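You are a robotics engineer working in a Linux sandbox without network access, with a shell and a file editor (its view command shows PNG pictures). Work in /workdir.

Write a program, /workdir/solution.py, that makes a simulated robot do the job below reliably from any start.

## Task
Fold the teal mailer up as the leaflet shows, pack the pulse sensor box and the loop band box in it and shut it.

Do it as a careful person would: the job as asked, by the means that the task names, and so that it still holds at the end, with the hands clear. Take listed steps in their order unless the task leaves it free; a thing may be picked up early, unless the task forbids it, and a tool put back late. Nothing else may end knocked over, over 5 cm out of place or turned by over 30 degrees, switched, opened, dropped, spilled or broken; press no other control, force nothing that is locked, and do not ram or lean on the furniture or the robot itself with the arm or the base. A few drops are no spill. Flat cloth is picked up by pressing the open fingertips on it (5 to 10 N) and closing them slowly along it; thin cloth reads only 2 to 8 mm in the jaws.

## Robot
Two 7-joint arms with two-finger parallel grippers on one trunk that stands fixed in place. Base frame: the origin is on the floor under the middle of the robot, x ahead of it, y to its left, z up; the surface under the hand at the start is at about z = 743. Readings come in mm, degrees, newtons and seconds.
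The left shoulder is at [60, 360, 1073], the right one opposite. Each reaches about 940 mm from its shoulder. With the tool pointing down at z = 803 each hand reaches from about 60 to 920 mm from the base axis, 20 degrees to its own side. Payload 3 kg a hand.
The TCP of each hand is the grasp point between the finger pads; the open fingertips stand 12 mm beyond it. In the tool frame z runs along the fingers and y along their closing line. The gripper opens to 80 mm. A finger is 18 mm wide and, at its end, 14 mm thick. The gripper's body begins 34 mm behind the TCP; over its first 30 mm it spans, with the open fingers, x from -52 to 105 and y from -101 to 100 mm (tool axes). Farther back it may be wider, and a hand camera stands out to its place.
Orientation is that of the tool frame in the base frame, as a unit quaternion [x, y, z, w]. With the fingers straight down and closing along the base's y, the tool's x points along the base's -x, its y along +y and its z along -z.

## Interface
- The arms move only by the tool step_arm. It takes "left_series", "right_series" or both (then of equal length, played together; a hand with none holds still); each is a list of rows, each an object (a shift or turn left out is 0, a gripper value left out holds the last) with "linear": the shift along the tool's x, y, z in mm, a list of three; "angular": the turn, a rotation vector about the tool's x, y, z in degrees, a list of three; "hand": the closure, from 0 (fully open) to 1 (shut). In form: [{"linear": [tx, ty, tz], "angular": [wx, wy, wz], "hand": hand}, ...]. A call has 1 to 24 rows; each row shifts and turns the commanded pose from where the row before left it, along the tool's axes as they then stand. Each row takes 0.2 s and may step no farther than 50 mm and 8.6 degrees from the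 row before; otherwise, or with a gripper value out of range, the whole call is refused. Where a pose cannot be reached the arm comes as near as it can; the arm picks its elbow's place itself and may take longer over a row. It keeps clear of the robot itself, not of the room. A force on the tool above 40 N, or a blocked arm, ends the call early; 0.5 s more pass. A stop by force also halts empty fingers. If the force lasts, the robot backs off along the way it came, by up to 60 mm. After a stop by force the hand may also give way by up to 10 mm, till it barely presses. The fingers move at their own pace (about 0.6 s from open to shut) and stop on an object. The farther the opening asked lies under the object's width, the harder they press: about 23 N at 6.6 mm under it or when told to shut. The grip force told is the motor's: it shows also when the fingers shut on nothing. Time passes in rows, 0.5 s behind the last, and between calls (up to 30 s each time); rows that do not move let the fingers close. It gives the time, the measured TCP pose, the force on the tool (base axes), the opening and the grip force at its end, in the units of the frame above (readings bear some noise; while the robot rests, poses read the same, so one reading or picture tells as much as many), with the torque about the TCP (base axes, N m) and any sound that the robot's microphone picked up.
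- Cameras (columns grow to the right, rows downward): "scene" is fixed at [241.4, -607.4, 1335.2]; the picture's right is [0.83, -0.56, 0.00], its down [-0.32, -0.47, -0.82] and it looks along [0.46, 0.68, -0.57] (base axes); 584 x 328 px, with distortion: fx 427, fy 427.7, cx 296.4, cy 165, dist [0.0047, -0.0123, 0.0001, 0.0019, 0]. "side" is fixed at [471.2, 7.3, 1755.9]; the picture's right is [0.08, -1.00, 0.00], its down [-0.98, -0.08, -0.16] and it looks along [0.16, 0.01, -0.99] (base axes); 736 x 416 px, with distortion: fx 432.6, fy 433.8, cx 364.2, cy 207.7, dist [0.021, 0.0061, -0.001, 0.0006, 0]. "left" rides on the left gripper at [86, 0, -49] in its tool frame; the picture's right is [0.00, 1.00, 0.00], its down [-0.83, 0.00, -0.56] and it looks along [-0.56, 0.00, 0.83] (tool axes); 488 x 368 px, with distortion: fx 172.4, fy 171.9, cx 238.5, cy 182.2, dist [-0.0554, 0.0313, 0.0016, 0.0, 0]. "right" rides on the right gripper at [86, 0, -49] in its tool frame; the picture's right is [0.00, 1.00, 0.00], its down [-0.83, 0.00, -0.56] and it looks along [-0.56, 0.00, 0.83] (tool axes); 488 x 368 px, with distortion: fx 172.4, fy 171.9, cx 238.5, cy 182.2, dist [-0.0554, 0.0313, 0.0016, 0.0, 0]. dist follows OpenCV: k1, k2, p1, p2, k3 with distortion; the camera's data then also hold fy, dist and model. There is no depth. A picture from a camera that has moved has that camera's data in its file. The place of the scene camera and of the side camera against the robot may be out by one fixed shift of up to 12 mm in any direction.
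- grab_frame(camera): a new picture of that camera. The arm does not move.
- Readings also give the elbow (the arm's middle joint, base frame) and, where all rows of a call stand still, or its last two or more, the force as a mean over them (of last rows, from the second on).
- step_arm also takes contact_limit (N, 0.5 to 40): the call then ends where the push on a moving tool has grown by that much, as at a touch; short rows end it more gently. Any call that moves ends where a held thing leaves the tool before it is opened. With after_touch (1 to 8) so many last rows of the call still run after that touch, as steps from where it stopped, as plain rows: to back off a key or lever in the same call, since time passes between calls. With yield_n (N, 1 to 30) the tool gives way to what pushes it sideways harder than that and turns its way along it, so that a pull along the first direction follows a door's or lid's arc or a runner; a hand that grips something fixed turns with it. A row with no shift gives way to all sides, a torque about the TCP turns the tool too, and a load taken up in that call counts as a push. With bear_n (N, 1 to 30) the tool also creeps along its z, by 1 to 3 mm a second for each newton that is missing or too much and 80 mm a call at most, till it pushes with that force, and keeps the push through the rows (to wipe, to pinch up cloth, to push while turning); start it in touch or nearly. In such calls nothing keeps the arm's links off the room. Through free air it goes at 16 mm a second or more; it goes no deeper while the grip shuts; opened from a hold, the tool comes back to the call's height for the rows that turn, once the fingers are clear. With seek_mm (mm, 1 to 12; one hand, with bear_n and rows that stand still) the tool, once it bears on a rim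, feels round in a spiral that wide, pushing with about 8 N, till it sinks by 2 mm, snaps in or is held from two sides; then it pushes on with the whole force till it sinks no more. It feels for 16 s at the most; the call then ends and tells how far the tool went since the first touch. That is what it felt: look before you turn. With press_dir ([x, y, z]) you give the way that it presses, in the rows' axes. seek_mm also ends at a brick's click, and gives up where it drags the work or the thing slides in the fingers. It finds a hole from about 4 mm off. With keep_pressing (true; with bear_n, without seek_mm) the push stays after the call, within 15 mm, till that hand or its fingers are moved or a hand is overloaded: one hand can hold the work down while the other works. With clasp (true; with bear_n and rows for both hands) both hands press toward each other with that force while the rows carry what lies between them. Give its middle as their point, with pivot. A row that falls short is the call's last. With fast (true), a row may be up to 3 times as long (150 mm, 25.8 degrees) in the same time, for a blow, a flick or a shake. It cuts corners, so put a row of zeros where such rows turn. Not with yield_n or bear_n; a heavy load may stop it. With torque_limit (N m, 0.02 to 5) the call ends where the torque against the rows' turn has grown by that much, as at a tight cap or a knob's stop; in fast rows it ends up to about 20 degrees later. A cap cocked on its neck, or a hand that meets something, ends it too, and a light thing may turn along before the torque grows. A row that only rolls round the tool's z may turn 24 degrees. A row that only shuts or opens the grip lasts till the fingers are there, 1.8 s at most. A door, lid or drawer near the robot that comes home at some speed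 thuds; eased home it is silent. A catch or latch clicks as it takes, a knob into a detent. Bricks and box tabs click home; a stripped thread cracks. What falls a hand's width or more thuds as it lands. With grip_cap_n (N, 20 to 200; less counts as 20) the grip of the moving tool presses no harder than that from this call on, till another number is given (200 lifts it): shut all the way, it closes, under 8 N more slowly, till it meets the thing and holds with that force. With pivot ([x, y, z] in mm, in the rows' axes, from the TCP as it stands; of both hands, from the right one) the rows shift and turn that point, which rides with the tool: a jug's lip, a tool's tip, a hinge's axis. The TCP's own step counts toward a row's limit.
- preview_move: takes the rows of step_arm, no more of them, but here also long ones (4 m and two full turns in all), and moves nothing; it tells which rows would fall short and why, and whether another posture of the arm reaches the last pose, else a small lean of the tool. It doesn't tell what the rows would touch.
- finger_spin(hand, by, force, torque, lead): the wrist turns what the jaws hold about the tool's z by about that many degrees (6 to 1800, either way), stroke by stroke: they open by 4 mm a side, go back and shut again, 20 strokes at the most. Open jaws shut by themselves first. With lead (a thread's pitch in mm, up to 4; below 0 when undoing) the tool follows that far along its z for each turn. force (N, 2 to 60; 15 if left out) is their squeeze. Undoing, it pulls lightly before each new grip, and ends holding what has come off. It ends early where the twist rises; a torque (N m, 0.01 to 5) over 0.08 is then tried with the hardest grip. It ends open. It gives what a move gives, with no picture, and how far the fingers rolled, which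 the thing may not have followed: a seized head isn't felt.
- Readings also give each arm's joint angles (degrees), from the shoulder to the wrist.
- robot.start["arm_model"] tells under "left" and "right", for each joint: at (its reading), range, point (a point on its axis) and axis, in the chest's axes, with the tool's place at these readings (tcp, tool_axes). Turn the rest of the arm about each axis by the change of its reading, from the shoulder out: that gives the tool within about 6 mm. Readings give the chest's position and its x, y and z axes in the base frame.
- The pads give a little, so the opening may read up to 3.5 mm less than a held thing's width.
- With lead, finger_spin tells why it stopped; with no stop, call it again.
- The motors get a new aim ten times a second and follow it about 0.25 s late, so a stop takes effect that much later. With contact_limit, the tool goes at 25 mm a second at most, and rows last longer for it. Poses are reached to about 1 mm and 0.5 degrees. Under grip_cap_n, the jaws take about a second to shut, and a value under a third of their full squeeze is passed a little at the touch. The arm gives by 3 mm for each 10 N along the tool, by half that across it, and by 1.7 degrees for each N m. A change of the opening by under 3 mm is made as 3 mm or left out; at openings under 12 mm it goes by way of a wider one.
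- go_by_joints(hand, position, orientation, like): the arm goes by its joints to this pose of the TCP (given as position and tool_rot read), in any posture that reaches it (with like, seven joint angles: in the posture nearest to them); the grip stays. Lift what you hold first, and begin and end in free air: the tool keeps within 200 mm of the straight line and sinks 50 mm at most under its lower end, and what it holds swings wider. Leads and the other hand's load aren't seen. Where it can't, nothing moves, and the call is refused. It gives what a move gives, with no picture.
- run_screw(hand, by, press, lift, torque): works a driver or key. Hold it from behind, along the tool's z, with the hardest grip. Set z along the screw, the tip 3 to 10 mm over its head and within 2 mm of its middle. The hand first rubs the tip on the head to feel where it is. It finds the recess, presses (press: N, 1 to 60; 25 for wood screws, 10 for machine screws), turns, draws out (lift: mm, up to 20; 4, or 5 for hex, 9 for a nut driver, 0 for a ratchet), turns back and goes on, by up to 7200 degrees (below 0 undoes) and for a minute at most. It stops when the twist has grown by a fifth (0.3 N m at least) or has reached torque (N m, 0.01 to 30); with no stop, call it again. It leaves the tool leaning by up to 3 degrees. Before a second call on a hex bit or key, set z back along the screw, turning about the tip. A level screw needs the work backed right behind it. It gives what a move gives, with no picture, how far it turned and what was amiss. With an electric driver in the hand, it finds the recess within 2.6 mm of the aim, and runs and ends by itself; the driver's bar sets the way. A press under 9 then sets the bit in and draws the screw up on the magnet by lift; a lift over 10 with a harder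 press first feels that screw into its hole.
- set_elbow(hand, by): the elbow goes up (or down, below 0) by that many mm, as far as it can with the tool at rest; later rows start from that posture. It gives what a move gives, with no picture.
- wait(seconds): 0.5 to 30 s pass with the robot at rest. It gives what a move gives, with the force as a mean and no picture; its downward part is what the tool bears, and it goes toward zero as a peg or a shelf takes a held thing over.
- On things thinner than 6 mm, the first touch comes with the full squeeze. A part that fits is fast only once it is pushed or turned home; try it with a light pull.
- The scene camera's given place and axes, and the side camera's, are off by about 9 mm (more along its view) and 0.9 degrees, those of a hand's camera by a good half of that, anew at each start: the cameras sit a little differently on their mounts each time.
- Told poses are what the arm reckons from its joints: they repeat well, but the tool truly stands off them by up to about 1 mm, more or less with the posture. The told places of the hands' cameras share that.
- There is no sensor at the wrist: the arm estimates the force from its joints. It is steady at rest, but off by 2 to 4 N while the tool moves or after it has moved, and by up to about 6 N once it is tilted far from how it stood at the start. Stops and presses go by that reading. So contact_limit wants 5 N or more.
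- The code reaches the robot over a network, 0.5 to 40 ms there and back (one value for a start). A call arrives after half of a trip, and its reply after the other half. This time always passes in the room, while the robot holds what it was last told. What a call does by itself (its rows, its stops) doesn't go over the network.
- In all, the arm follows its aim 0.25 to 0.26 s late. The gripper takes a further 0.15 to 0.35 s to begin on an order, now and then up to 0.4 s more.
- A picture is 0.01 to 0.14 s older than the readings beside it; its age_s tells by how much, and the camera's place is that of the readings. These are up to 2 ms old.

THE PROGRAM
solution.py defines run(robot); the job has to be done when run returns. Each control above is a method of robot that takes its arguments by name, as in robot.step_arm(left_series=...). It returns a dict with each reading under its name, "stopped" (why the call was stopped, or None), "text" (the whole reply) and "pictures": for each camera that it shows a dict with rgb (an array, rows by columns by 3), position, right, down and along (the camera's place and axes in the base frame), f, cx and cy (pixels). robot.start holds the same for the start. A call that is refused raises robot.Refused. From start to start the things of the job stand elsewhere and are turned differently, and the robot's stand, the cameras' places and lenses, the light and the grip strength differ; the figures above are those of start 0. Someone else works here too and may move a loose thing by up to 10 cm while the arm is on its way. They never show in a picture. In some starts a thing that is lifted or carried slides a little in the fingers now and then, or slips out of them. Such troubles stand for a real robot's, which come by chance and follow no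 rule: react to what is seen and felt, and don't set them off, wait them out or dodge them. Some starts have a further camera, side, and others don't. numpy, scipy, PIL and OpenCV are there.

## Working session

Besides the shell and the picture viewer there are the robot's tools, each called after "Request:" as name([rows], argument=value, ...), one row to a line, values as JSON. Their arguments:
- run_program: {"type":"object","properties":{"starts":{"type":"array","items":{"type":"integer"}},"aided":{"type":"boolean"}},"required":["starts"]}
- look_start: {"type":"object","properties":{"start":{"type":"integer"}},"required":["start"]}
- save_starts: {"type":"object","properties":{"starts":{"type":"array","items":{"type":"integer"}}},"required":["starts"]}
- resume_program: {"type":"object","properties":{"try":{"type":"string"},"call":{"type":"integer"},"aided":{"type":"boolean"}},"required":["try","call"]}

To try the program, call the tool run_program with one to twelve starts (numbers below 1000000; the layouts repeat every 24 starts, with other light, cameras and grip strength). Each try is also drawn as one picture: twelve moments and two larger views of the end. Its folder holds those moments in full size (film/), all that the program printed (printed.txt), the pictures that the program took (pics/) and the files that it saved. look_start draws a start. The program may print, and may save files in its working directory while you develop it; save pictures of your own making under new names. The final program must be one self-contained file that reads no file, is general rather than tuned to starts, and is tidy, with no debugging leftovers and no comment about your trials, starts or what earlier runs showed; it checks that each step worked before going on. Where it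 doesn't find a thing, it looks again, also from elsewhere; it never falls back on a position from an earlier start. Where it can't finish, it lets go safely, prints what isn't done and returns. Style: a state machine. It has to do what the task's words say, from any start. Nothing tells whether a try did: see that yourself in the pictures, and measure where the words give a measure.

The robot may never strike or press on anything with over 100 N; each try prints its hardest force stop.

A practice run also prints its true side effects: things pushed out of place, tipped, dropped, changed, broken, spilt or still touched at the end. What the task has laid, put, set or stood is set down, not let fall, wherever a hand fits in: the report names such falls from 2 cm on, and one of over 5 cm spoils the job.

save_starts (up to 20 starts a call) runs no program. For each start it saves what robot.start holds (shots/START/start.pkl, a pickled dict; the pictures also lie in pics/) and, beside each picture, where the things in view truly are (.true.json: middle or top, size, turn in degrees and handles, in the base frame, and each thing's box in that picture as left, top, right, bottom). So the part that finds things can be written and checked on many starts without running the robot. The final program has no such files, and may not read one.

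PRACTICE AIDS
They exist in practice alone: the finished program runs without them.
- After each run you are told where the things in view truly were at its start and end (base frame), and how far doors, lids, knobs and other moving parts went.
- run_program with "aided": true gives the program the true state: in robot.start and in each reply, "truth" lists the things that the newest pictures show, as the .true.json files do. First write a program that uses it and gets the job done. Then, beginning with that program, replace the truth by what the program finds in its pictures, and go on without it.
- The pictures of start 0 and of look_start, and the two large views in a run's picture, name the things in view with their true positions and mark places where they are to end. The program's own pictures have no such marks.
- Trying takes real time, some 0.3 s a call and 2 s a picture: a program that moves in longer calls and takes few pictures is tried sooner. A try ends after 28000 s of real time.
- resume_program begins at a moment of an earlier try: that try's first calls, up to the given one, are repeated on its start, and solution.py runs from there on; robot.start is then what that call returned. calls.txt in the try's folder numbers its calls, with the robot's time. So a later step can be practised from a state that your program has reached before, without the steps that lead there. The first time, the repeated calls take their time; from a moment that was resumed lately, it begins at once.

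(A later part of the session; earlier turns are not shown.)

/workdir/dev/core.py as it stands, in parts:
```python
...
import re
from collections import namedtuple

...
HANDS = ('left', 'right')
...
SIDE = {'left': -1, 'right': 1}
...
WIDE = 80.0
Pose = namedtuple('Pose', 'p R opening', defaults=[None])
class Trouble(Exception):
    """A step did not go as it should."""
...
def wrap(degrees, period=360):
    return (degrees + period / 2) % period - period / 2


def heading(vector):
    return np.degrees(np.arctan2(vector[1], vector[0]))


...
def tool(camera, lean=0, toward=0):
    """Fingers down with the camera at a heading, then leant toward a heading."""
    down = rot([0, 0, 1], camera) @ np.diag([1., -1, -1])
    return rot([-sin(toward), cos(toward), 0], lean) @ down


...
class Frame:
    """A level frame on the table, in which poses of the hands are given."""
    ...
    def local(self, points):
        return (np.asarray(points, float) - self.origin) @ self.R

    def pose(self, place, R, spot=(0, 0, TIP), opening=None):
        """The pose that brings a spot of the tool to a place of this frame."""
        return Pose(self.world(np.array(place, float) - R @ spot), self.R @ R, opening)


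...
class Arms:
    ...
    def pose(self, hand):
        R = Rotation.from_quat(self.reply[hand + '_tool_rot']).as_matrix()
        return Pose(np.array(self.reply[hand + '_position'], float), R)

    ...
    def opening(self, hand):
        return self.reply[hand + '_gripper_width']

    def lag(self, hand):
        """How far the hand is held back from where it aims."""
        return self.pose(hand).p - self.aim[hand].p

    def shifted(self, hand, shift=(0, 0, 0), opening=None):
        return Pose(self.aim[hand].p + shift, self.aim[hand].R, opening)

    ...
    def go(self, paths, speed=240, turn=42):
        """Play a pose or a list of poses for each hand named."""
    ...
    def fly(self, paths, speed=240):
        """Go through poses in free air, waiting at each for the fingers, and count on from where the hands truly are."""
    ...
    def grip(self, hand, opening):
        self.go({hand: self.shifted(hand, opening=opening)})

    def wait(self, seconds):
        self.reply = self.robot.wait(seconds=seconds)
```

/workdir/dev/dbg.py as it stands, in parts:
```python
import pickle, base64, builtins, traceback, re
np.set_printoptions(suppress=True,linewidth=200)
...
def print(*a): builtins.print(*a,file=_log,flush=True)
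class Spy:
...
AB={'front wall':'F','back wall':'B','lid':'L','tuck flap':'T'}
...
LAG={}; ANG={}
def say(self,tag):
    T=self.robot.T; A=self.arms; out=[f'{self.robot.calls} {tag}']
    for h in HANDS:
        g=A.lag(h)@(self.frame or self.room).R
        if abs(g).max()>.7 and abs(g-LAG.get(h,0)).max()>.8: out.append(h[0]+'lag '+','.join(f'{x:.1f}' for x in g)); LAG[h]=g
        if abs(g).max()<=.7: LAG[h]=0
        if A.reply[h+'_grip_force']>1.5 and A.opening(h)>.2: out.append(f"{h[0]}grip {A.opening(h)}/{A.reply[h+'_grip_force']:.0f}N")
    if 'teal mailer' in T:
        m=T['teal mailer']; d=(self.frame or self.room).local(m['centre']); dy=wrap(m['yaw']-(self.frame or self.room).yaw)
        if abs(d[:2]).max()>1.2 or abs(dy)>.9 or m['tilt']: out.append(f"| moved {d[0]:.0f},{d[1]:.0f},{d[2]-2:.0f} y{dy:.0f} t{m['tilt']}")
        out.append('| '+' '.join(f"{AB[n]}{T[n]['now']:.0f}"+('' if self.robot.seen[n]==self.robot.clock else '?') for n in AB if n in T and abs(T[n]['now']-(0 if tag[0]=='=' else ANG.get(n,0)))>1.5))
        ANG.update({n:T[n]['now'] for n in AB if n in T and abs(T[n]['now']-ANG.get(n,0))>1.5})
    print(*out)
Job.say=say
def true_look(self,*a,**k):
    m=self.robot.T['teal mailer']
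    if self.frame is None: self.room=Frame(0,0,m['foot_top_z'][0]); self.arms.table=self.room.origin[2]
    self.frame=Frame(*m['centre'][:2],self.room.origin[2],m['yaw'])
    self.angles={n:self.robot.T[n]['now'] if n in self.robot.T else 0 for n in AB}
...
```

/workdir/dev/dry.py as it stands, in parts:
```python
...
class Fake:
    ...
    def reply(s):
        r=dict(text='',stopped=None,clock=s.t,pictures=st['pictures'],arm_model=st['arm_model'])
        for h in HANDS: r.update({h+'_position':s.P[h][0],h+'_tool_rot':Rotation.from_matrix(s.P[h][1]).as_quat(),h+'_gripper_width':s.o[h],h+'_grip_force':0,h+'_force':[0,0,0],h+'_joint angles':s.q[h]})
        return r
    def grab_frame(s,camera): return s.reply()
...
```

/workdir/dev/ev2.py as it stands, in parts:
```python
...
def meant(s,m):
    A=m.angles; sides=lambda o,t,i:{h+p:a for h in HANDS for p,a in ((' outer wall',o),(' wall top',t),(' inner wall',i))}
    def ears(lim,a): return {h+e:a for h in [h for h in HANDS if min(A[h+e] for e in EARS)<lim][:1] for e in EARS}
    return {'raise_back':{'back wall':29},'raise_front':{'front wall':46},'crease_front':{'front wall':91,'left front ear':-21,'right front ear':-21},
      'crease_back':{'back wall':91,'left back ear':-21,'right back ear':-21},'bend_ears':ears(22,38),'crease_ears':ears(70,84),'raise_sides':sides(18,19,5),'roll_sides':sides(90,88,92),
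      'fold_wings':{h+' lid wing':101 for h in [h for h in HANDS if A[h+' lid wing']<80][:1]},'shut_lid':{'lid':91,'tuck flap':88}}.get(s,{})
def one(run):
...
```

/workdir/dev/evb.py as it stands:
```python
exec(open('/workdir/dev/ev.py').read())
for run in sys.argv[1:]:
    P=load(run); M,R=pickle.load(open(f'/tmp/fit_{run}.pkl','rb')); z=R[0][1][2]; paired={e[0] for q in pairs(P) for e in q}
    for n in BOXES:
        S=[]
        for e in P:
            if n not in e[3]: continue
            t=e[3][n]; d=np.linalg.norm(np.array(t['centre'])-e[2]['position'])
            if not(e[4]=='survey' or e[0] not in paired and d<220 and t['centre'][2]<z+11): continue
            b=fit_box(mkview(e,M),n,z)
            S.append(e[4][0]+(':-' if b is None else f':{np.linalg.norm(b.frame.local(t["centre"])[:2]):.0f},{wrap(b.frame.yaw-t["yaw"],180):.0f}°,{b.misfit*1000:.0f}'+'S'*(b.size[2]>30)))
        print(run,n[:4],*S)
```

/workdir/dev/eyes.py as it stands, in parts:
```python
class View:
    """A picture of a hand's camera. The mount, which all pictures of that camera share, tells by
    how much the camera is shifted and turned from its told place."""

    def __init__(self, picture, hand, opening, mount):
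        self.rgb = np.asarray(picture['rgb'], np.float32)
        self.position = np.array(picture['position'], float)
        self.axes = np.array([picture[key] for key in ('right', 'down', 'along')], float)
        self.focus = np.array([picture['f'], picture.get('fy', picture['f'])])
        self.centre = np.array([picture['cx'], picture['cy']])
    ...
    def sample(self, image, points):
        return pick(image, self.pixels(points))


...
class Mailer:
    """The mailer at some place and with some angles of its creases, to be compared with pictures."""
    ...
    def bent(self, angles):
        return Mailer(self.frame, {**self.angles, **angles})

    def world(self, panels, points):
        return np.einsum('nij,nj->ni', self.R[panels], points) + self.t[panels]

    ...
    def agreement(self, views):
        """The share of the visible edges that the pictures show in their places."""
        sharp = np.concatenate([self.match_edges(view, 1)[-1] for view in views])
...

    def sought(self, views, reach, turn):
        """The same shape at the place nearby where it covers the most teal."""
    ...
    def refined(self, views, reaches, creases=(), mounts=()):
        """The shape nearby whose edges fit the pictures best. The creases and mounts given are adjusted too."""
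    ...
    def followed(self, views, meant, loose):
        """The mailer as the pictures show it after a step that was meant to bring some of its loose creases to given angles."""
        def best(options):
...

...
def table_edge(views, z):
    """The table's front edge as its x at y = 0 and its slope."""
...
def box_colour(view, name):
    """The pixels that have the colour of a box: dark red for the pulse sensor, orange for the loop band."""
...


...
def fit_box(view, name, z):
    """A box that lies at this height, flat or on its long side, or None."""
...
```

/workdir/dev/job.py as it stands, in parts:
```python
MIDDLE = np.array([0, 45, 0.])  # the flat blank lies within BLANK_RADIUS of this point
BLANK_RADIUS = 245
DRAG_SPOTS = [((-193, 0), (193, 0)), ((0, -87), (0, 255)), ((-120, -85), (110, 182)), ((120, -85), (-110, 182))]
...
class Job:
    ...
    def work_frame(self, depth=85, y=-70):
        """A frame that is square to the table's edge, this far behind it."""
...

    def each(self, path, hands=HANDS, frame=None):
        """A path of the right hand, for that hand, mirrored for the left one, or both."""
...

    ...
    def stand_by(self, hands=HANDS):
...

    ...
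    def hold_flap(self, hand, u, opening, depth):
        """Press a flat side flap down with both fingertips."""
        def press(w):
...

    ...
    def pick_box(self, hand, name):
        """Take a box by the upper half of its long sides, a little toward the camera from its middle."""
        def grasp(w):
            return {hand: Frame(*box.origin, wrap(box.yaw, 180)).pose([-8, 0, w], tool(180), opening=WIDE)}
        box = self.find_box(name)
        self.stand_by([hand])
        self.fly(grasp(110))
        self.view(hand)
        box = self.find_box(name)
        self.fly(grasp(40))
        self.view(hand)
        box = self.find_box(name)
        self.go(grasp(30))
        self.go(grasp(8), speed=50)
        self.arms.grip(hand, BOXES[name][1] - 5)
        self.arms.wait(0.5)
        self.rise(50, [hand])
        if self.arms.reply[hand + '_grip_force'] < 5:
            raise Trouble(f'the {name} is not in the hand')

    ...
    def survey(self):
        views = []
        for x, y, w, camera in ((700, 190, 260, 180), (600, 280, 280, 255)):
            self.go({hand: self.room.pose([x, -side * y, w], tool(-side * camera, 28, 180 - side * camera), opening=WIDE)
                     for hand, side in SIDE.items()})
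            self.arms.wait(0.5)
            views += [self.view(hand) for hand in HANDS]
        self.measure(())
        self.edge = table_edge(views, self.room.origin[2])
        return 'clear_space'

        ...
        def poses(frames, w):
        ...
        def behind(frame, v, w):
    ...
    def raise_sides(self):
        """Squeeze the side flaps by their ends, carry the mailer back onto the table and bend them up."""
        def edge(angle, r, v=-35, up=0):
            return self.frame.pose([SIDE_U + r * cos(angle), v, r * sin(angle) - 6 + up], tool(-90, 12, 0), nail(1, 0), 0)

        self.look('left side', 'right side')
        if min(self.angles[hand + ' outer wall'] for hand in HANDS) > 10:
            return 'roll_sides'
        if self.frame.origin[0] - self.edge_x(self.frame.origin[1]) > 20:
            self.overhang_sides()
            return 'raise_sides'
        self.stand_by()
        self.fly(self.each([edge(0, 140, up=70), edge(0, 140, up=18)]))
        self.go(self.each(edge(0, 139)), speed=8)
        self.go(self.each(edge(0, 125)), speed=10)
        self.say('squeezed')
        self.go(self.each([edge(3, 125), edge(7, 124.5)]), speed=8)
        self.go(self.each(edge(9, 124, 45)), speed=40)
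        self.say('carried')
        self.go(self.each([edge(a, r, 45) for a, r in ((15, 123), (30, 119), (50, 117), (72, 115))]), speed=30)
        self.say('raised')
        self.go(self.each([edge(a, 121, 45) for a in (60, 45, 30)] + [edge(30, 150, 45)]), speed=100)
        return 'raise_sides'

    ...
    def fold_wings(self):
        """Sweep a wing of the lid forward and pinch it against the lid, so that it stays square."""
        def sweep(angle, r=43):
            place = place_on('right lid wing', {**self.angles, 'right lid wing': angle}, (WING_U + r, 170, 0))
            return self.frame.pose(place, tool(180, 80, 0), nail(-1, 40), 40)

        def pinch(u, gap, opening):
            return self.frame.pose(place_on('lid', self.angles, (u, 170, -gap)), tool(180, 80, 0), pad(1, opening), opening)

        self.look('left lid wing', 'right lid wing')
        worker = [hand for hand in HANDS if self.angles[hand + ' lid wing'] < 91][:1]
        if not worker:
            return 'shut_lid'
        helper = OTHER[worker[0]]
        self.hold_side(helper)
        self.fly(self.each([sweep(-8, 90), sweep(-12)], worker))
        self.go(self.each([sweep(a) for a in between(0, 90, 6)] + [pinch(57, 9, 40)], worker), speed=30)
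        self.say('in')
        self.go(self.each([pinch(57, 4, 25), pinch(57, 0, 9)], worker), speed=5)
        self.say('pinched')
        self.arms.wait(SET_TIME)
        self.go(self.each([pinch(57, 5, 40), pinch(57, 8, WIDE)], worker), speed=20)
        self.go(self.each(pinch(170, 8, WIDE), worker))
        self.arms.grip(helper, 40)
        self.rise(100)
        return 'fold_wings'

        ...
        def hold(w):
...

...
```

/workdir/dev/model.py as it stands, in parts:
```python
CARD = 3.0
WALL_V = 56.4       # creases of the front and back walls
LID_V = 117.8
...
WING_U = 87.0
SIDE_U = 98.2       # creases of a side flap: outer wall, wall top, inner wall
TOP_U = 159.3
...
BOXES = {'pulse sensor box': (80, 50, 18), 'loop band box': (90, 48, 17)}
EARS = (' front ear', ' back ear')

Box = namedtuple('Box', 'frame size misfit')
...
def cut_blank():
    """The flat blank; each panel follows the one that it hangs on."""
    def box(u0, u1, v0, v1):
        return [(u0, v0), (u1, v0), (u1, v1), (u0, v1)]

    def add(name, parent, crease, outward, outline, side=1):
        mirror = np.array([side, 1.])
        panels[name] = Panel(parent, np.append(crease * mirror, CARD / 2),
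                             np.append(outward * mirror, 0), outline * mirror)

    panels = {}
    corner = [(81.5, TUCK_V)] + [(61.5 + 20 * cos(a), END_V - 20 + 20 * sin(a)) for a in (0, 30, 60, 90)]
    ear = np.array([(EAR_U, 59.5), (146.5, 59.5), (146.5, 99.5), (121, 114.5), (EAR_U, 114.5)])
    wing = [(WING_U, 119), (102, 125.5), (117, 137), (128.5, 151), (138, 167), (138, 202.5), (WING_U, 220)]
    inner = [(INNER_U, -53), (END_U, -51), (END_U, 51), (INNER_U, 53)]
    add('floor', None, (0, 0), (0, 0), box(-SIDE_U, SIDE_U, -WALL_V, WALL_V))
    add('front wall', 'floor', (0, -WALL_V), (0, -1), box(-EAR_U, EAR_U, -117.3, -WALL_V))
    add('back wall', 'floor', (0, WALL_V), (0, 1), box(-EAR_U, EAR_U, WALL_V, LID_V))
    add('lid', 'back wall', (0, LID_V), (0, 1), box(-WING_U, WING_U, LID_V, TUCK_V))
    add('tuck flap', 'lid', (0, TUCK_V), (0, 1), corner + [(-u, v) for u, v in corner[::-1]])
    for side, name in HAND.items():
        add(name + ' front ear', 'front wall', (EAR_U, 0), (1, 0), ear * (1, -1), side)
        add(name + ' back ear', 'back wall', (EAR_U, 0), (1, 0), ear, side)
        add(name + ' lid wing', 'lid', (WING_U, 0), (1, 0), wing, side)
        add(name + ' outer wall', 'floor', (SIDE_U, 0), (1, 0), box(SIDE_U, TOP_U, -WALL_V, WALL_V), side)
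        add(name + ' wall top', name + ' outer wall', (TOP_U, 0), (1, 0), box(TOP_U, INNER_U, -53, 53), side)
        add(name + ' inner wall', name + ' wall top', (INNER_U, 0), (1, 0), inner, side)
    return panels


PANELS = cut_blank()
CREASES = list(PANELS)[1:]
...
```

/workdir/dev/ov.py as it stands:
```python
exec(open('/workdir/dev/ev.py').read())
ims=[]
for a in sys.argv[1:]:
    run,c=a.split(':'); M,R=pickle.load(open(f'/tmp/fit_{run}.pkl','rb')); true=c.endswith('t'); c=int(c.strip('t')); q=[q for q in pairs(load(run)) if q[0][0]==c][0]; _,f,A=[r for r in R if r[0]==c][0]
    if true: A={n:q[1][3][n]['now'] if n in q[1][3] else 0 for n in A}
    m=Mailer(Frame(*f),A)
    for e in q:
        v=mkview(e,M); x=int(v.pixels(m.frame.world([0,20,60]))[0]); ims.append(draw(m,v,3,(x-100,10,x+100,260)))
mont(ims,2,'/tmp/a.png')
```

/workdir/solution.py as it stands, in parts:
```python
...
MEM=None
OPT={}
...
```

```bash
cd /workdir && cp dev/job.py dev/job_v2.py && dev/rep eyes.py <<'E'
            for name in meant:
                mailer = best([mailer] + [mailer.bent({name: angle}) for angle in range(-40, 135, 5)])
=====
            for name in meant:
                low, high = sorted((self.angles[name], meant[name]))
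                mailer = best([mailer] + [mailer.bent({name: angle}) for angle in np.arange(low - 10, high + 9, 4)])
E
dev/rep job.py <<'E'
OTHER = {'left': 'right', 'right': 'left'}
=====
OTHER = {'left': 'right', 'right': 'left'}
SHOULDERS = {'left': np.array([60, 360]), 'right': np.array([60, -360])}
LOOKOUTS = [(700, 190, 260, 180), (600, 280, 280, 255), (640, 170, 330, 200), (700, 430, 280, 180)]
LID_PARTS = ('lid', 'tuck flap', 'left lid wing', 'right lid wing')
#####
def pad(finger, opening):
=====
def both(angles):
    return {f'{hand} {name}': angle for name, angle in angles.items() for hand in HANDS}


def pad(finger, opening):
#####
        self.angles = dict.fromkeys(PANELS, 0.)
        self.edge = None
        self.seen_at = None
        self.latched = set()
        self.packed = set()
=====
        self.angles = dict.fromkeys(CREASES, 0.)
        self.meant = {}     # the angles that the work since the last look should have left
        self.loose = CREASES
        self.edge = None
        self.boxes = {}
        self.mounts = {hand: np.zeros(6) for hand in HANDS}
        self.views, self.seen_at = [], None
        self.latched = set()
#####
    def rise(self, height, hands=HANDS):
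=====
    def hand_for(self, box):
        return 'left' if box.frame.origin[1] > self.frame.world(MIDDLE)[1] else 'right'

    def above(self, hand, place, w, opening=None):
        """A hand over a place on the table, leaning toward its shoulder."""
        back = SHOULDERS[hand] - place[:2]
        lean = np.interp(np.linalg.norm(back), (780, 880), (12, 25))
        return {hand: self.room.pose([*place[:2], w], tool(180, lean, heading(back)), opening=opening)}

    def rise(self, height, hands=HANDS):
#####
    def view(self, hand):
        return View(self.robot.grab_frame(camera=hand)['pictures'][hand],
                    self.arms.pose(hand), self.arms.opening(hand), self.mounts[hand])
#####
    def look(self):
        """Find the mailer and the angles of its creases anew."""
        if self.seen_at == self.arms.reply['clock']:
            return
        for v, w in ((-100, 160), (-50, 200)):
            self.views = self.look_across(v, w)
            mailer = Mailer(self.frame, self.angles).followed(self.views, self.meant, self.loose)
            self.say(f'see {mailer.agreement(self.views):.2f}', mailer)
            if mailer.agreement(self.views) > 0.45:
                self.frame, self.angles, self.meant = mailer.frame, mailer.angles, {}
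                self.seen_at = self.arms.reply['clock']
                return
        raise Trouble('the mailer cannot be made out')
#####
    def look(self):
=====
    def look_down(self, x, y, w, camera):
        """Pictures of the table from high above."""
        self.rise(w)
        self.fly({hand: self.room.pose([x, -side * y, w], tool(-side * camera, 28, 180 - side * camera), opening=WIDE)
                  for hand, side in SIDE.items()})
        self.arms.wait(0.5)
        return [self.view(hand) for hand in HANDS]

    def look_across(self, v=-100, w=160):
        """Pictures of the work place from its left and its right."""
        self.stand_by()
        frame = self.work_frame(y=np.clip(self.frame.origin[1], -170, 30))
        self.fly(self.each(frame.pose([215, v, w], tool(162, 75, -18)), frame=frame))
        self.arms.wait(0.5)
        return [self.view(hand) for hand in HANDS]

    def look(self):
#####
    # Holding
=====
    def see_box(self, name, views):
        boxes = [fit_box(view, name, self.room.origin[2]) for view in views]
        boxes = [box for box in boxes if box and box.misfit < 0.06]
        if not boxes:
            return None
        self.boxes[name] = min(boxes, key=lambda box: box.misfit)
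        return self.boxes[name]

    def find_box(self, name):
        """Look for a box where it was last seen, and then all over the table."""
        if name in self.boxes:
            hand = self.hand_for(self.boxes[name])
            self.stand_by([hand])
            self.fly(self.above(hand, self.boxes[name].frame.origin, 140))
            if self.see_box(name, [self.view(hand)]):
                return self.boxes[name]
        for lookout in LOOKOUTS:
            if self.see_box(name, self.look_down(*lookout)):
                self.fly(self.each(self.work_frame().pose([260, -40, 260], tool(-90)), frame=self.work_frame()))
                return self.boxes[name]
        raise Trouble(f'the {name} is nowhere to be seen')

    def approach_box(self, hand, name, poses):
        """Go to the poses over a box, and follow it if it has been moved meanwhile."""
        for _ in range(3):
            aimed = self.boxes[name]
            self.fly({hand: [poses(aimed, gap)[hand] for gap in (70, 25)]})
            box = self.see_box(name, [self.view(hand)])
            if box and np.linalg.norm(box.frame.origin - aimed.frame.origin) < 12:
                return box
            self.rise(150, [hand])
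            if not self.see_box(name, [self.view(hand)]):
                break
        raise Trouble(f'the {name} is no longer where it was')

    def is_packed(self, name):
        inside = self.frame.world(np.mgrid[-88:89:2, -52:53:2, 20:21].T[0])
        return max(view.sample(box_colour(view, name), inside).mean() for view in self.views) > 0.03

    # Holding
#####
    def pick_box(self, hand, name):
        """Take a box by the top of its long sides, a little toward the camera from its middle."""
        def grasp(box, gap):
            return {hand: box.frame.pose([-8, 0, box.size[2] + gap], tool(180), opening=WIDE)}
        box = self.approach_box(hand, name, grasp)
        self.go(grasp(box, 12))
        self.go(grasp(box, -4), speed=50)
        if self.arms.lag(hand)[2] > 2.5:
            raise Trouble(f'a finger came down on the {name}')
        self.go(grasp(box, -10), speed=50)
        self.arms.grip(hand, box.size[1] - 5)
        self.arms.wait(0.5)
        self.go(self.lifted(hand))
#####
        self.go(self.lifted(hand))
=====
        self.rise(box.size[2] + 20, [hand])

    def holds(self, hand):
        return self.arms.reply[hand + '_grip_force'] > 4

    def shift_box(self, hand, name, spot):
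        """Press lightly on a box and slide it to a spot."""
        def over(box, gap, opening=WIDE):
            return self.above(hand, box.frame.origin, box.size[2] + gap, opening)
        box = self.approach_box(hand, name, over)
        self.fly(over(box, 25, 0))
        self.go(over(box, 8, 0))
        self.go(over(box, 0, 0), speed=8)
        self.say('on box')
        self.go(self.above(hand, spot, box.size[2]), speed=40)
        self.say('slid')
        self.rise(140, [hand])
        self.fly({hand: self.arms.shifted(hand, opening=WIDE)})
        self.see_box(name, [self.view(hand)])
#####
    def survey(self):
        """Find the flat blank and the boxes, and measure the table and the cameras' mounts on the blank."""
        mounts = list(self.mounts.values())
        for lookouts in (LOOKOUTS[:2], LOOKOUTS[1:]):
            for mount in mounts:
                mount[:] = 0
            views = [view for lookout in lookouts for view in self.look_down(*lookout)]
            blank = Mailer(Frame(630, -60, 740), self.angles).sought(views, 304, 176)
            blank = blank.refined(views, (8, 6, 4, 4, 3, 2, 1.5), mounts=mounts)
            if blank.agreement(views) < 0.5:
                continue
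            self.frame, self.room = blank.frame, Frame(0, 0, blank.frame.origin[2])
            self.edge = table_edge(views, self.room.origin[2])
            for name in BOXES:
                self.see_box(name, views)
            self.views = self.look_across()
            blank = blank.refined(views + self.views, (4, 3, 2, 1.5, 1, 1), mounts=mounts)
            self.say(f'see {blank.agreement(views):.2f} {blank.agreement(self.views):.2f}', blank)
            if min(blank.agreement(views), blank.agreement(self.views)) > 0.5:
                self.frame, self.room = blank.frame, Frame(0, 0, blank.frame.origin[2])
                self.arms.table, self.seen_at = self.room.origin[2], self.arms.reply['clock']
                return 'clear_space'
        raise Trouble('the flat mailer cannot be made out')
#####
    def clear_space(self):
        """Slide the boxes aside if they lie where the blank or the hands have to go."""
        start, end = self.frame.world(MIDDLE), self.work_frame().world(MIDDLE)
        for name in BOXES:
            box = self.boxes.get(name) or self.find_box(name)
            if min(np.linalg.norm(p - box.frame.origin) for p in np.linspace(start, end, 9)) > BLANK_RADIUS + 110:
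                continue
            hand = self.hand_for(box)
            side = SIDE[hand]
            y = min(max(-side * start[1], -side * end[1]) + BLANK_RADIUS + 130, 570) * -side
            spot = self.work_frame(110, y).origin
            if np.linalg.norm(spot - box.frame.origin) > 40:
                self.stand_by([hand])
                self.shift_box(hand, name, spot)
                return 'clear_space'
        return 'arrange'
#####
        for pair in DRAG_SPOTS:
=====
        for pair in DRAG_SPOTS[:1 if self.angles['back wall'] > 8 else None]:
#####
        self.go(poses(route, 0), speed=40)
=====
        self.say('pressed')
        self.go(poses(route, 0), speed=40)
        self.frame = route[-1]
#####
        if self.angles['back wall'] > 20:
            return 'raise_front'
=====
        if self.angles['back wall'] > 20:
            return 'raise_front'
        if not self.lies_square(2):
            return 'arrange'
        self.meant = {'back wall': 29, 'lid': 0}
#####
        goal = self.work_frame()
        miss = goal.local(self.frame.origin)
        if abs(miss[0]) < 30 and abs(miss[1]) < 7 and abs(wrap(self.frame.yaw - goal.yaw)) < 3:
=====
        if self.lies_square():
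#####
    def arrange(self):
=====
    def lies_square(self, slack=1):
        goal = self.work_frame()
        u, v, _ = goal.local(self.frame.origin)
        return max(abs(u) / 30, abs(v) / 7, abs(wrap(self.frame.yaw - goal.yaw)) / 3) < slack

    def arrange(self):
#####
        if self.angles['front wall'] > 35:
            return 'crease_front'
=====
        if self.angles['front wall'] > 35:
            return 'crease_front'
        if not self.lies_square(2.5):
            return 'arrange'
        self.meant = {'front wall': 46}
#####
        if self.angles['front wall'] > 85:
            return 'crease_back'
=====
        if self.angles['front wall'] > 83:
            return 'crease_back'
        self.meant = {'front wall': 91, **both({'front ear': -21})}
#####
        if self.angles['back wall'] > 85:
            return 'bend_ears'
=====
        if self.angles['back wall'] > 83:
            return 'bend_ears'
        self.meant = {'back wall': 91, **both({'back ear': -21})}
#####
        self.look(*(hand + ear for hand in HANDS for ear in EARS))
=====
        self.look()
#####
        helper = OTHER[worker[0]]
        self.stand_by([helper])
=====
        self.meant = {worker[0] + ear: 38 for ear in EARS}
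        helper = OTHER[worker[0]]
        self.stand_by([helper])
#####
        self.hold_flap(OTHER[worker[0]], 186, 72, 1.5)
=====
        self.meant = {worker[0] + ear: 85 for ear in EARS}
        self.hold_flap(OTHER[worker[0]], 186, 72, 1.5)
#####
        self.go(behind(goal, 56, 6), speed=30)
=====
        self.go(behind(goal, 56, 6), speed=30)
        self.frame = goal
#####
            return 'raise_sides'
        self.stand_by()
=====
            return 'raise_sides'
        self.meant = both({'outer wall': 18, 'wall top': 19, 'inner wall': 5})
        self.stand_by()
#####
        self.look('left side', 'right side')
        if len(self.latched) == 2:
=====
        self.look()
        if len(self.latched) == 2:
#####
            return 'pack'
        self.stand_by()
=====
            return 'pack'
        self.meant = both({'outer wall': 90, 'wall top': 90, 'inner wall': 90})
        self.stand_by()
#####
                self.latched.add(hand)
=====
                self.note_latched(hand)
#####
    def latch(self, hand):
=====
    def note_latched(self, hand):
        """A latched side holds itself, its ears and both long walls square."""
        square = [name for name in self.loose if name not in LID_PARTS and not name.startswith(OTHER[hand])]
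        self.latched.add(hand)
        self.angles.update(dict.fromkeys(square, 90))
        self.loose = [name for name in self.loose if name not in square]
        self.meant = {name: angle for name, angle in self.meant.items() if name not in square}

    def latch(self, hand):
#####
    def pack(self):
        """Lay the boxes side by side in the mailer."""
        self.look()
        waiting = [name for name in BOXES if not self.is_packed(name)]
        if not waiting:
            return 'fold_wings'
        name = waiting[0]
        box = self.find_box(name)
        hand = self.hand_for(box)
        side, u = SIDE[hand], BERTHS[name]
        if (np.linalg.norm(box.frame.origin[:2] - SHOULDERS[hand]) > 770
                or abs(self.frame.local(box.frame.origin)[0]) < 240):
            self.shift_box(hand, name, self.frame.world([side * 310, 10, 0]))
            return 'pack'

        def carry(u, v, bottom):
            return self.frame.pose([u, v, bottom + box.size[2] - 10], tool(-90))

        self.pick_box(hand, name)
        for path, speed in (([carry(side * 250, -25, 18)], 200),
                            ([carry(side * 225, -25, 77), carry(u, -25, 77), carry(u, -5, 72)], 200),
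                            ([carry(u, -3, max(CARD + 1, 29.5 - box.size[2]))], 60)):
            if not self.holds(hand):
                raise Trouble(f'the {name} is not in the hand')
            self.fly({hand: path}, speed)
        self.say('down')
        self.fly({hand: self.arms.shifted(hand, opening=box.size[1] + 8)})
        self.go({hand: carry(u, -15, 77)})
        return 'pack'
#####
        worker = [hand for hand in HANDS if self.angles[hand + ' lid wing'] < 91][:1]
        if not worker:
            return 'shut_lid'
=====
        worker = [hand for hand in HANDS if self.angles[hand + ' lid wing'] < 89][:1]
        if not worker:
            return 'shut_lid'
        self.meant = {worker[0] + ' lid wing': 101}
#####
        self.fly(self.each([hold(85), hold(69)], ['left']))
=====
        self.meant = {'lid': 91, 'tuck flap': 88}
        self.fly(self.each([hold(85), hold(69)], ['left']))
#####
def run(robot):
    job, state, visits = Job(robot), 'survey', Counter()
    while state != 'done':
        visits[state] += 1
        if visits[state] > STATES[state][0]:
            names = list(STATES)
            print('Not done:', '; '.join(STATES[name][1] for name in names[names.index(state):]))
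            return
        try:
            state = getattr(job, state)()
        except (Trouble, robot.Refused) as trouble:
            print(f'Trouble with {STATES[state][1]}: {trouble}')
            job.retreat()
    print('The mailer is folded, packed and shut.')
#####
def run(robot):
=====
# For each state, how often it may be entered and what it is for.
STATES = {
    'survey': (2, 'finding the mailer'),
    'clear_space': (10, 'making room'),
    'arrange': (16, 'laying the blank square'),
    'raise_back': (6, 'raising the back wall'),
    'raise_front': (5, 'raising the front wall'),
    'crease_front': (4, 'standing the front wall up'),
    'crease_back': (4, 'standing the back wall up'),
    'bend_ears': (8, 'bending the ears'),
    'crease_ears': (7, 'folding the ears in'),
    'raise_sides': (8, 'raising the sides'),
    'roll_sides': (6, 'rolling the sides in'),
    'pack': (14, 'packing the boxes'),
    'fold_wings': (7, "folding the lid's wings"),
    'shut_lid': (5, 'shutting the lid'),
}


def run(robot):
#####
    def retreat(self):
        """Let go and get the hands clear, as far as they can, after a step has gone wrong."""
        with suppress(Trouble, self.robot.Refused):
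            self.fly({hand: self.arms.shifted(hand, opening=min(WIDE, self.arms.opening(hand) + 15)) for hand in HANDS})
            self.go({hand: self.arms.shifted(hand, -60 * self.arms.aim[hand].R[:, 2]) for hand in HANDS}, speed=60)
        with suppress(Trouble, self.robot.Refused):
            self.rise(160)
E
sed -i -E "s/self\.look\('[a-z ]+'(, '[a-z ]+')?\)/self.look()/" dev/job.py
sed -i "s/^from collections import namedtuple/from collections import Counter, namedtuple\nfrom contextlib import suppress/" dev/core.py
sed -i "s/^EARS = /BERTHS = {'pulse sensor box': -35, 'loop band box': 35}     # u of their places in the mailer\nEARS = /" dev/model.py
python3 - <<'E'
s=open('/workdir/dev/dbg.py').read()
s=s.replace("def say(self,tag):\n","""def say(self,tag,m=None):
    if m is not None:
        T=self.robot.T; o=f'{self.robot.calls} {tag} at {m.frame.origin.round(1)} {m.frame.yaw:.1f} '
        if 'teal mailer' in T:
            t=T['teal mailer']; d=-m.frame.local(t['centre']); o+=f"err {d[0]:.1f} {d[1]:.1f} y{wrap(m.frame.yaw-t['yaw']):.1f} "+' '.join(f"{AB[n]}{m.angles[n]:.0f}/{T[n]['now']:.0f}" for n in AB if n in T and self.robot.clock-(self.robot.seen[n] or 0)<4 and abs(m.angles[n]-T[n]['now'])>4)
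        return print(o,':',*(f'{AB[n]}{m.angles[n]:.0f}' for n in AB if abs(m.angles[n]-self.angles[n])>3.5 or n in self.meant))
""")
s=s[:s.index('def true_look')]+'''real_run=run
class Stop(BaseException): pass
def run(robot):
    global Job
    spy=Spy(robot); count={}; skip=('robot','arms','go','fly','views','seen_at'); Real=Job
    class Job(Real):
        def __init__(s,r):
            Real.__init__(s,r); s.first=None
            if MEM:
                m=pickle.loads(base64.b64decode(MEM)); spy.calls=m['calls']
                vars(s).update(m['job']); s.first=OPT.get('state',m['state']); s.room=Frame(*s.room); s.frame=s.frame and Frame(*s.frame); s.boxes={n:Box(Frame(*b[0]),*b[1:]) for n,b in s.boxes.items()}
                s.arms.aim={h:Pose(*p) for h,p in m['aim'].items()}; s.arms.table=s.room.origin[2]
                spy.T={**m['T'],**spy.T}; spy.seen={**{n:None for n in m['T']},**spy.seen}
    def wrapped(state):
        def f(job):
            if job.first: n,job.first=job.first,None; return n
            count[state]=count.get(state,0)+1; spy.state=state; F=lambda v:v and (*v.origin,v.yaw)
            J={**{k:v for k,v in vars(job).items() if k not in skip},'room':F(job.room),'frame':F(job.frame),'boxes':{n:(F(b[0]),*b[1:]) for n,b in job.boxes.items()}}
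            pickle.dump(dict(state=state,calls=spy.calls,T=spy.T,aim={h:tuple(p) for h,p in job.arms.aim.items()},job=J),open(f'mem_{state}{count[state] if count[state]>1 else ""}.pkl','wb'))
            job.say(f"== {state} t={job.arms.reply['clock']:.0f}")
            if state==OPT.get('stop'): raise Stop
            try: return getattr(Real,state)(job)
            except Trouble: job.say('=TROUBLE'); print('  in',' > '.join(f'{t.name}:{t.line[:60]}' for t in traceback.extract_tb(sys.exc_info()[2])[1:3] if t.name not in('go','fly')),*[np.round(job.arms.reply[h+'_joint angles']) for h in HANDS]); raise
        return f
    for n in STATES: setattr(Job,n,wrapped(n))
    try: real_run(spy)
    except Stop: pass
    except Exception: print('CRASH',traceback.format_exc()[-900:])
    pickle.dump(spy.pics,open('pics.pkl','wb'))
'''
s=s.replace('import pickle,','import sys, pickle,')
open('/workdir/dev/dbg.py','w').write(s)
E
grep -n "self.look(" dev/job.py | grep -v "look()"; dev/mk && python3 -m pyflakes solution.py 2>&1 | head
```

```text
python3.13: No module named pyflakes
```

Request:
run_program(starts=[0,44,28,26], aided=true)

```text
start 0: the program ran to its end; ended at 1001 s after 438 calls; force stops 0; side effects: none; picture: runs/065_start0/film.png
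truly, at the start (base frame, mm): teal mailer middle [568.0, 10.0, 745.0], turned -70.0 degrees; pulse sensor box middle [747.0, 370.0, 752.0], turned -172.0 degrees; teal mailer inside top [572.0, 12.0, 746.0], turned -70.0 degrees; loop band box middle [621.0, -292.0, 752.0], turned -76.0 degrees; teal mailer right front ear middle [527.0, -131.0, 745.0], turned to -0.0 degrees (shut 90.0, open 0.0); teal mailer right outer wall middle [611.0, -111.0, 745.0], turned to -0.0 degrees (shut 90.0, open 0.0); teal mailer right wall top middle [622.0, -143.0, 745.0], turned to 0.0 degrees (shut 90.0, open 0.0); teal mailer left inner wall middle [502.0, 195.0, 745.0], turned to 0.0 degrees (shut 90.0, open 0.0); teal mailer right inner wall middle [633.0, -174.0, 745.0], turned to 0.0 degrees (shut 90.0, open 0.0); teal mailer front wall middle [486.0, -18.0, 745.0], turned to 0.0 degrees (shut 90.0, open 0.0); teal mailer left wall top middle [514.0, 164.0, 745.0], turned to 0.0 degrees (shut 90.0, open 0.0); teal mailer left outer wall middle [525.0, 132.0, 745.0], turned to -0.0 degrees (shut 90.0, open 0.0); teal mailer left front ear middle [447.0, 95.0, 745.0], turned to -0.0 degrees (shut 90.0, open 0.0); teal mailer right back ear middle [689.0, -74.0, 745.0], turned to 0.0 degrees (shut 90.0, open 0.0); teal mailer left back ear middle [609.0, 152.0, 745.0], turned to 0.0 degrees (shut 90.0, open 0.0); teal mailer back wall middle [650.0, 40.0, 745.0], turned to -0.0 degrees (shut 90.0, open 0.0)
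truly, at the end (base frame, mm): teal mailer middle [537.0, -54.0, 745.0], turned -90.0 degrees; pulse sensor box middle [541.0, -19.0, 755.0], turned -180.0 degrees; teal mailer inside top [541.0, -54.0, 746.0], turned -90.0 degrees; loop band box middle [541.0, -90.0, 755.0], turned -1.0 degrees; teal mailer left wall top middle [537.0, 41.0, 806.0], turned to 88.3 degrees (shut 90.0, open 0.0); teal mailer right wall top middle [537.0, -149.0, 806.0], turned to 89.1 degrees (shut 90.0, open 0.0); teal mailer left front ear middle [505.0, 41.0, 774.0], turned to 89.5 degrees (shut 90.0, open 0.0); teal mailer right front ear middle [505.0, -149.0, 774.0], turned to 89.5 degrees (shut 90.0, open 0.0); teal mailer left outer wall middle [537.0, 44.0, 776.0], turned to 89.5 degrees (shut 90.0, open 0.0); teal mailer right outer wall middle [537.0, -153.0, 776.0], turned to 89.5 degrees (shut 90.0, open 0.0); teal mailer left inner wall middle [537.0, 37.0, 776.0], turned to 91.0 degrees (shut 90.0, open 0.0); teal mailer right inner wall middle [537.0, -146.0, 776.0], turned to 90.3 degrees (shut 90.0, open 0.0); teal mailer left lid wing middle [537.0, 28.0, 782.0], turned to 102.5 degrees (shut 90.0, open 0.0); teal mailer right lid wing middle [538.0, -137.0, 782.0], turned to 99.8 degrees (shut 90.0, open 0.0); teal mailer left back ear middle [568.0, 41.0, 774.0], turned to 89.5 degrees (shut 90.0, open 0.0); teal mailer right back ear middle [568.0, -149.0, 774.0], turned to 89.5 degrees (shut 90.0, open 0.0)
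truly, parts that move: teal mailer right front ear turns from 90 (shut) to 0 (open) degrees: -0 at the start, -46.1 to 144.5 on the way, 89.5 at the end; teal mailer right outer wall turns from 90 (shut) to 0 (open) degrees: -0 at the start, -2.5 to 90.3 on the way, 89.5 at the end; teal mailer right wall top turns from 90 (shut) to 0 (open) degrees: 0 at the start, -0.2 to 90.1 on the way, 89.1 at the end; teal mailer left inner wall turns from 90 (shut) to 0 (open) degrees: 0 at the start, 0 to 106.2 on the way, 91 at the end; teal mailer right inner wall turns from 90 (shut) to 0 (open) degrees: 0 at the start, 0 to 103.1 on the way, 90.3 at the end; teal mailer front wall turns from 90 (shut) to 0 (open) degrees: 0 at the start, -5.2 to 152.7 on the way, 89.3 at the end; teal mailer left wall top turns from 90 (shut) to 0 (open) degrees: 0 at the start, -0.3 to 95.3 on the way, 88.3 at the end; teal mailer left outer wall turns from 90 (shut) to 0 (open) degrees: -0 at the start, -2.1 to 90.4 on the way, 89.5 at the end

start 44: the program ran to its end; ended at 935 s after 398 calls; force stops 1, the hardest at 40 N; side effects: none; picture: runs/065_start44/film.png
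truly, at the start (base frame, mm): teal mailer middle [670.0, -267.0, 740.0], turned 49.0 degrees; pulse sensor box middle [869.0, 203.0, 748.0], turned -118.0 degrees; teal mailer inside top [667.0, -264.0, 742.0], turned 49.0 degrees; loop band box middle [705.0, -504.0, 747.0], turned 58.0 degrees
truly, at the end (base frame, mm): teal mailer middle [581.0, -83.0, 740.0], turned -95.0 degrees; pulse sensor box middle [588.0, -48.0, 751.0], turned 175.0 degrees; teal mailer inside top [585.0, -84.0, 742.0], turned -95.0 degrees; loop band box middle [584.0, -119.0, 750.0], turned -5.0 degrees; teal mailer right wall top middle [573.0, -178.0, 801.0], turned to 88.5 degrees (shut 90.0, open 0.0); teal mailer left wall top middle [589.0, 12.0, 801.0], turned to 88.6 degrees (shut 90.0, open 0.0); teal mailer right front ear middle [541.0, -175.0, 770.0], turned to 89.5 degrees (shut 90.0, open 0.0); teal mailer left front ear middle [558.0, 14.0, 770.0], turned to 89.5 degrees (shut 90.0, open 0.0); teal mailer right outer wall middle [573.0, -181.0, 771.0], turned to 89.5 degrees (shut 90.0, open 0.0); teal mailer left outer wall middle [590.0, 15.0, 771.0], turned to 89.5 degrees (shut 90.0, open 0.0); teal mailer right inner wall middle [573.0, -174.0, 771.0], turned to 90.8 degrees (shut 90.0, open 0.0); teal mailer left inner wall middle [589.0, 8.0, 771.0], turned to 90.7 degrees (shut 90.0, open 0.0); teal mailer right lid wing middle [575.0, -166.0, 777.0], turned to 99.9 degrees (shut 90.0, open 0.0); teal mailer left lid wing middle [589.0, -1.0, 777.0], turned to 101.4 degrees (shut 90.0, open 0.0); teal mailer right back ear middle [604.0, -181.0, 769.0], turned to 89.5 degrees (shut 90.0, open 0.0); teal mailer left back ear middle [620.0, 9.0, 769.0],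 turned to 89.5 degrees (shut 90.0, open 0.0)
truly, parts that move: teal mailer right outer wall turns from 90 (shut) to 0 (open) degrees: -0 at the start, -2.1 to 90.4 on the way, 89.5 at the end; teal mailer right back ear turns from 90 (shut) to 0 (open) degrees: 0 at the start, -49.1 to 144.1 on the way, 89.5 at the end; teal mailer right wall top turns from 90 (shut) to 0 (open) degrees: 0 at the start, -0.2 to 89.8 on the way, 88.5 at the end; teal mailer back wall turns from 90 (shut) to 0 (open) degrees: -0 at the start, -0.8 to 153.3 on the way, 90.9 at the end; teal mailer right front ear turns from 90 (shut) to 0 (open) degrees: -0 at the start, -39.5 to 144.6 on the way, 89.5 at the end; teal mailer right inner wall turns from 90 (shut) to 0 (open) degrees: 0 at the start, 0 to 110.8 on the way, 90.8 at the end; teal mailer front wall turns from 90 (shut) to 0 (open) degrees: 0 at the start, -3.5 to 151 on the way, 89.3 at the end; teal mailer right lid wing turns from 90 (shut) to 0 (open) degrees: 0 at the start, 0 to 168.6 on the way, 99.9 at the end

start 28: the program ran to its end; ended at 796 s after 350 calls; force stops 0; side effects: none; picture: runs/065_start28/film.png
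truly, at the start (base frame, mm): teal mailer middle [632.0, 12.0, 749.0], turned -169.0 degrees; pulse sensor box middle [602.0, 292.0, 757.0], turned 21.0 degrees; teal mailer inside top [633.0, 8.0, 751.0], turned -169.0 degrees; loop band box middle [477.0, -303.0, 756.0], turned 57.0 degrees; teal mailer front wall middle [615.0, 97.0, 749.0], turned to 0.0 degrees (shut 90.0, open 0.0); teal mailer left front ear middle [733.0, 120.0, 749.0], turned to -0.0 degrees (shut 90.0, open 0.0); teal mailer right lid wing middle [559.0, -179.0, 749.0], turned to 0.0 degrees (shut 90.0, open 0.0); teal mailer right front ear middle [498.0, 73.0, 749.0], turned to -0.0 degrees (shut 90.0, open 0.0); teal mailer tuck flap middle [682.0, -237.0, 749.0], turned to -0.0 degrees (shut 90.0, open 0.0); teal mailer lid middle [666.0, -157.0, 749.0], turned to -0.0 degrees (shut 90.0, open 0.0); teal mailer right back ear middle [531.0, -95.0, 749.0], turned to 0.0 degrees (shut 90.0, open 0.0); teal mailer back wall middle [649.0, -73.0, 749.0], turned to -0.0 degrees (shut 90.0, open 0.0); teal mailer left outer wall middle [759.0, 37.0, 749.0], turned to -0.0 degrees (shut 90.0, open 0.0); teal mailer right outer wall middle [506.0, -13.0, 749.0], turned to -0.0 degrees (shut 90.0, open 0.0); teal mailer left wall top middle [792.0, 44.0, 749.0], turned to 0.0 degrees (shut 90.0, open 0.0); teal mailer right wall top middle [473.0, -20.0, 749.0], turned to -0.0 degrees (shut 90.0, open 0.0)
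truly, at the end (base frame, mm): teal mailer middle [521.0, -76.0, 749.0], turned -97.0 degrees; pulse sensor box middle [527.0, -43.0, 760.0], turned -7.0 degrees; teal mailer inside top [525.0, -77.0, 751.0], turned -97.0 degrees; loop band box middle [521.0, -113.0, 759.0], turned -6.0 degrees; teal mailer left wall top middle [532.0, 18.0, 811.0], turned to 87.4 degrees (shut 90.0, open 0.0); teal mailer right wall top middle [510.0, -171.0, 811.0], turned to 87.5 degrees (shut 90.0, open 0.0); teal mailer left front ear middle [501.0, 22.0, 779.0], turned to 89.5 degrees (shut 90.0, open 0.0); teal mailer right front ear middle [478.0, -167.0, 779.0], turned to 89.5 degrees (shut 90.0, open 0.0); teal mailer right lid wing middle [563.0, -191.0, 866.0], turned to -0.1 degrees (shut 90.0, open 0.0); teal mailer left lid wing middle [564.0, 1.0, 866.0], turned to 102.8 degrees (shut 90.0, open 0.0); teal mailer left outer wall middle [533.0, 22.0, 780.0], turned to 89.5 degrees (shut 90.0, open 0.0); teal mailer right outer wall middle [509.0, -174.0, 780.0], turned to 89.5 degrees (shut 90.0, open 0.0); teal mailer left inner wall middle [532.0, 15.0, 781.0], turned to 91.9 degrees (shut 90.0, open 0.0); teal mailer right inner wall middle [510.0, -167.0, 781.0], turned to 91.8 degrees (shut 90.0, open 0.0); teal mailer left back ear middle [563.0, 15.0, 778.0], turned to 89.5 degrees (shut 90.0, open 0.0); teal mailer right back ear middle [541.0, -174.0, 778.0], turned to 89.5 degrees (shut 90.0, open 0.0)
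truly, parts that move: teal mailer front wall turns from 90 (shut) to 0 (open) degrees: 0 at the start, -3.7 to 150.9 on the way, 89.5 at the end; teal mailer left front ear turns from 90 (shut) to 0 (open) degrees: -0 at the start, -38.9 to 146.4 on the way, 89.5 at the end; teal mailer right lid wing turns from 90 (shut) to 0 (open) degrees: 0 at the start, -0.1 to 0 on the way, -0.1 at the end; teal mailer right front ear turns from 90 (shut) to 0 (open) degrees: -0 at the start, -38.9 to 143.6 on the way, 89.5 at the end; teal mailer tuck flap turns from 90 (shut) to 0 (open) degrees: -0 at the start, -0 to 0.7 on the way, 0.4 at the end; teal mailer lid turns from 90 (shut) to 0 (open) degrees: -0 at the start, -1.7 to 10.6 on the way, 0.2 at the end; teal mailer right back ear turns from 90 (shut) to 0 (open) degrees: 0 at the start, -45.2 to 142.1 on the way, 89.5 at the end; teal mailer back wall turns from 90 (shut) to 0 (open) degrees: -0 at the start, -0.8 to 152.1 on the way, 90.4 at the end

start 26: the program ran to its end; ended at 853 s after 356 calls; force stops 0; side effects: none; picture: runs/065_start26/film.png
truly, at the start (base frame, mm): teal mailer middle [672.0, 129.0, 741.0], turned -40.0 degrees; pulse sensor box middle [625.0, 399.0, 748.0], turned -140.0 degrees; teal mailer inside top [675.0, 132.0, 742.0], turned -40.0 degrees; loop band box middle [626.0, -236.0, 748.0], turned 19.0 degrees; teal mailer left inner wall middle [523.0, 256.0, 741.0], turned to 0.0 degrees (shut 90.0, open 0.0); teal mailer left wall top middle [548.0, 234.0, 741.0], turned to 0.0 degrees (shut 90.0, open 0.0); teal mailer left outer wall middle [574.0, 212.0, 741.0], turned to -0.0 degrees (shut 90.0, open 0.0); teal mailer left back ear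 middle [637.0, 272.0, 741.0], turned to 0.0 degrees (shut 90.0, open 0.0); teal mailer right front ear middle [708.0, -14.0, 741.0], turned to -0.0 degrees (shut 90.0, open 0.0); teal mailer left lid wing middle [701.0, 332.0, 741.0], turned to 0.0 degrees (shut 90.0, open 0.0); teal mailer left front ear middle [525.0, 141.0, 741.0], turned to -0.0 degrees (shut 90.0, open 0.0); teal mailer front wall middle [616.0, 63.0, 741.0], turned to 0.0 degrees (shut 90.0, open 0.0); teal mailer right wall top middle [796.0, 23.0, 741.0], turned to 0.0 degrees (shut 90.0, open 0.0); teal mailer right outer wall middle [771.0, 45.0, 741.0], turned to -0.0 degrees (shut 90.0, open 0.0); teal mailer right inner wall middle [822.0, 2.0, 741.0], turned to 0.0 degrees (shut 90.0, open 0.0)
truly, at the end (base frame, mm): teal mailer middle [566.0, -69.0, 741.0], turned -86.0 degrees; pulse sensor box middle [570.0, -34.0, 751.0], turned -175.0 degrees; teal mailer inside top [570.0, -68.0, 742.0], turned -86.0 degrees; loop band box middle [574.0, -103.0, 751.0], turned 4.0 degrees; teal mailer right wall top middle [573.0, -164.0, 802.0], turned to 89.6 degrees (shut 90.0, open 0.0); teal mailer left wall top middle [559.0, 26.0, 802.0], turned to 87.6 degrees (shut 90.0, open 0.0); teal mailer right front ear middle [542.0, -166.0, 770.0], turned to 89.5 degrees (shut 90.0, open 0.0); teal mailer left front ear middle [527.0, 24.0, 770.0], turned to 89.5 degrees (shut 90.0, open 0.0); teal mailer right outer wall middle [574.0, -167.0, 772.0], turned to 89.5 degrees (shut 90.0, open 0.0); teal mailer left outer wall middle [559.0, 30.0, 772.0], turned to 89.5 degrees (shut 90.0, open 0.0); teal mailer right inner wall middle [573.0, -160.0, 772.0], turned to 89.7 degrees (shut 90.0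, open 0.0); teal mailer left inner wall middle [559.0, 23.0, 772.0], turned to 91.8 degrees (shut 90.0, open 0.0); teal mailer right lid wing middle [573.0, -151.0, 778.0], turned to 102.1 degrees (shut 90.0, open 0.0); teal mailer left lid wing middle [561.0, 14.0, 778.0], turned to 101.9 degrees (shut 90.0, open 0.0); teal mailer right back ear middle [604.0, -161.0, 770.0], turned to 89.5 degrees (shut 90.0, open 0.0); teal mailer left back ear middle [590.0, 29.0, 770.0], turned to 89.5 degrees (shut 90.0, open 0.0)
truly, parts that move: teal mailer left inner wall turns from 90 (shut) to 0 (open) degrees: 0 at the start, 0 to 107.1 on the way, 91.8 at the end; teal mailer left wall top turns from 90 (shut) to 0 (open) degrees: 0 at the start, -0.2 to 96.1 on the way, 87.6 at the end; teal mailer left outer wall turns from 90 (shut) to 0 (open) degrees: -0 at the start, -2.1 to 90.4 on the way, 89.5 at the end; teal mailer left back ear turns from 90 (shut) to 0 (open) degrees: 0 at the start, -37.8 to 142.8 on the way, 89.5 at the end; teal mailer right front ear turns from 90 (shut) to 0 (open) degrees: -0 at the start, -45.6 to 141.7 on the way, 89.5 at the end; teal mailer left lid wing turns from 90 (shut) to 0 (open) degrees: 0 at the start, 0 to 170.5 on the way, 101.9 at the end; teal mailer left front ear turns from 90 (shut) to 0 (open) degrees: -0 at the start, -45.6 to 145.1 on the way, 89.5 at the end; teal mailer front wall turns from 90 (shut) to 0 (open) degrees: 0 at the start, -3.2 to 152.6 on the way, 89.3 at the end
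```

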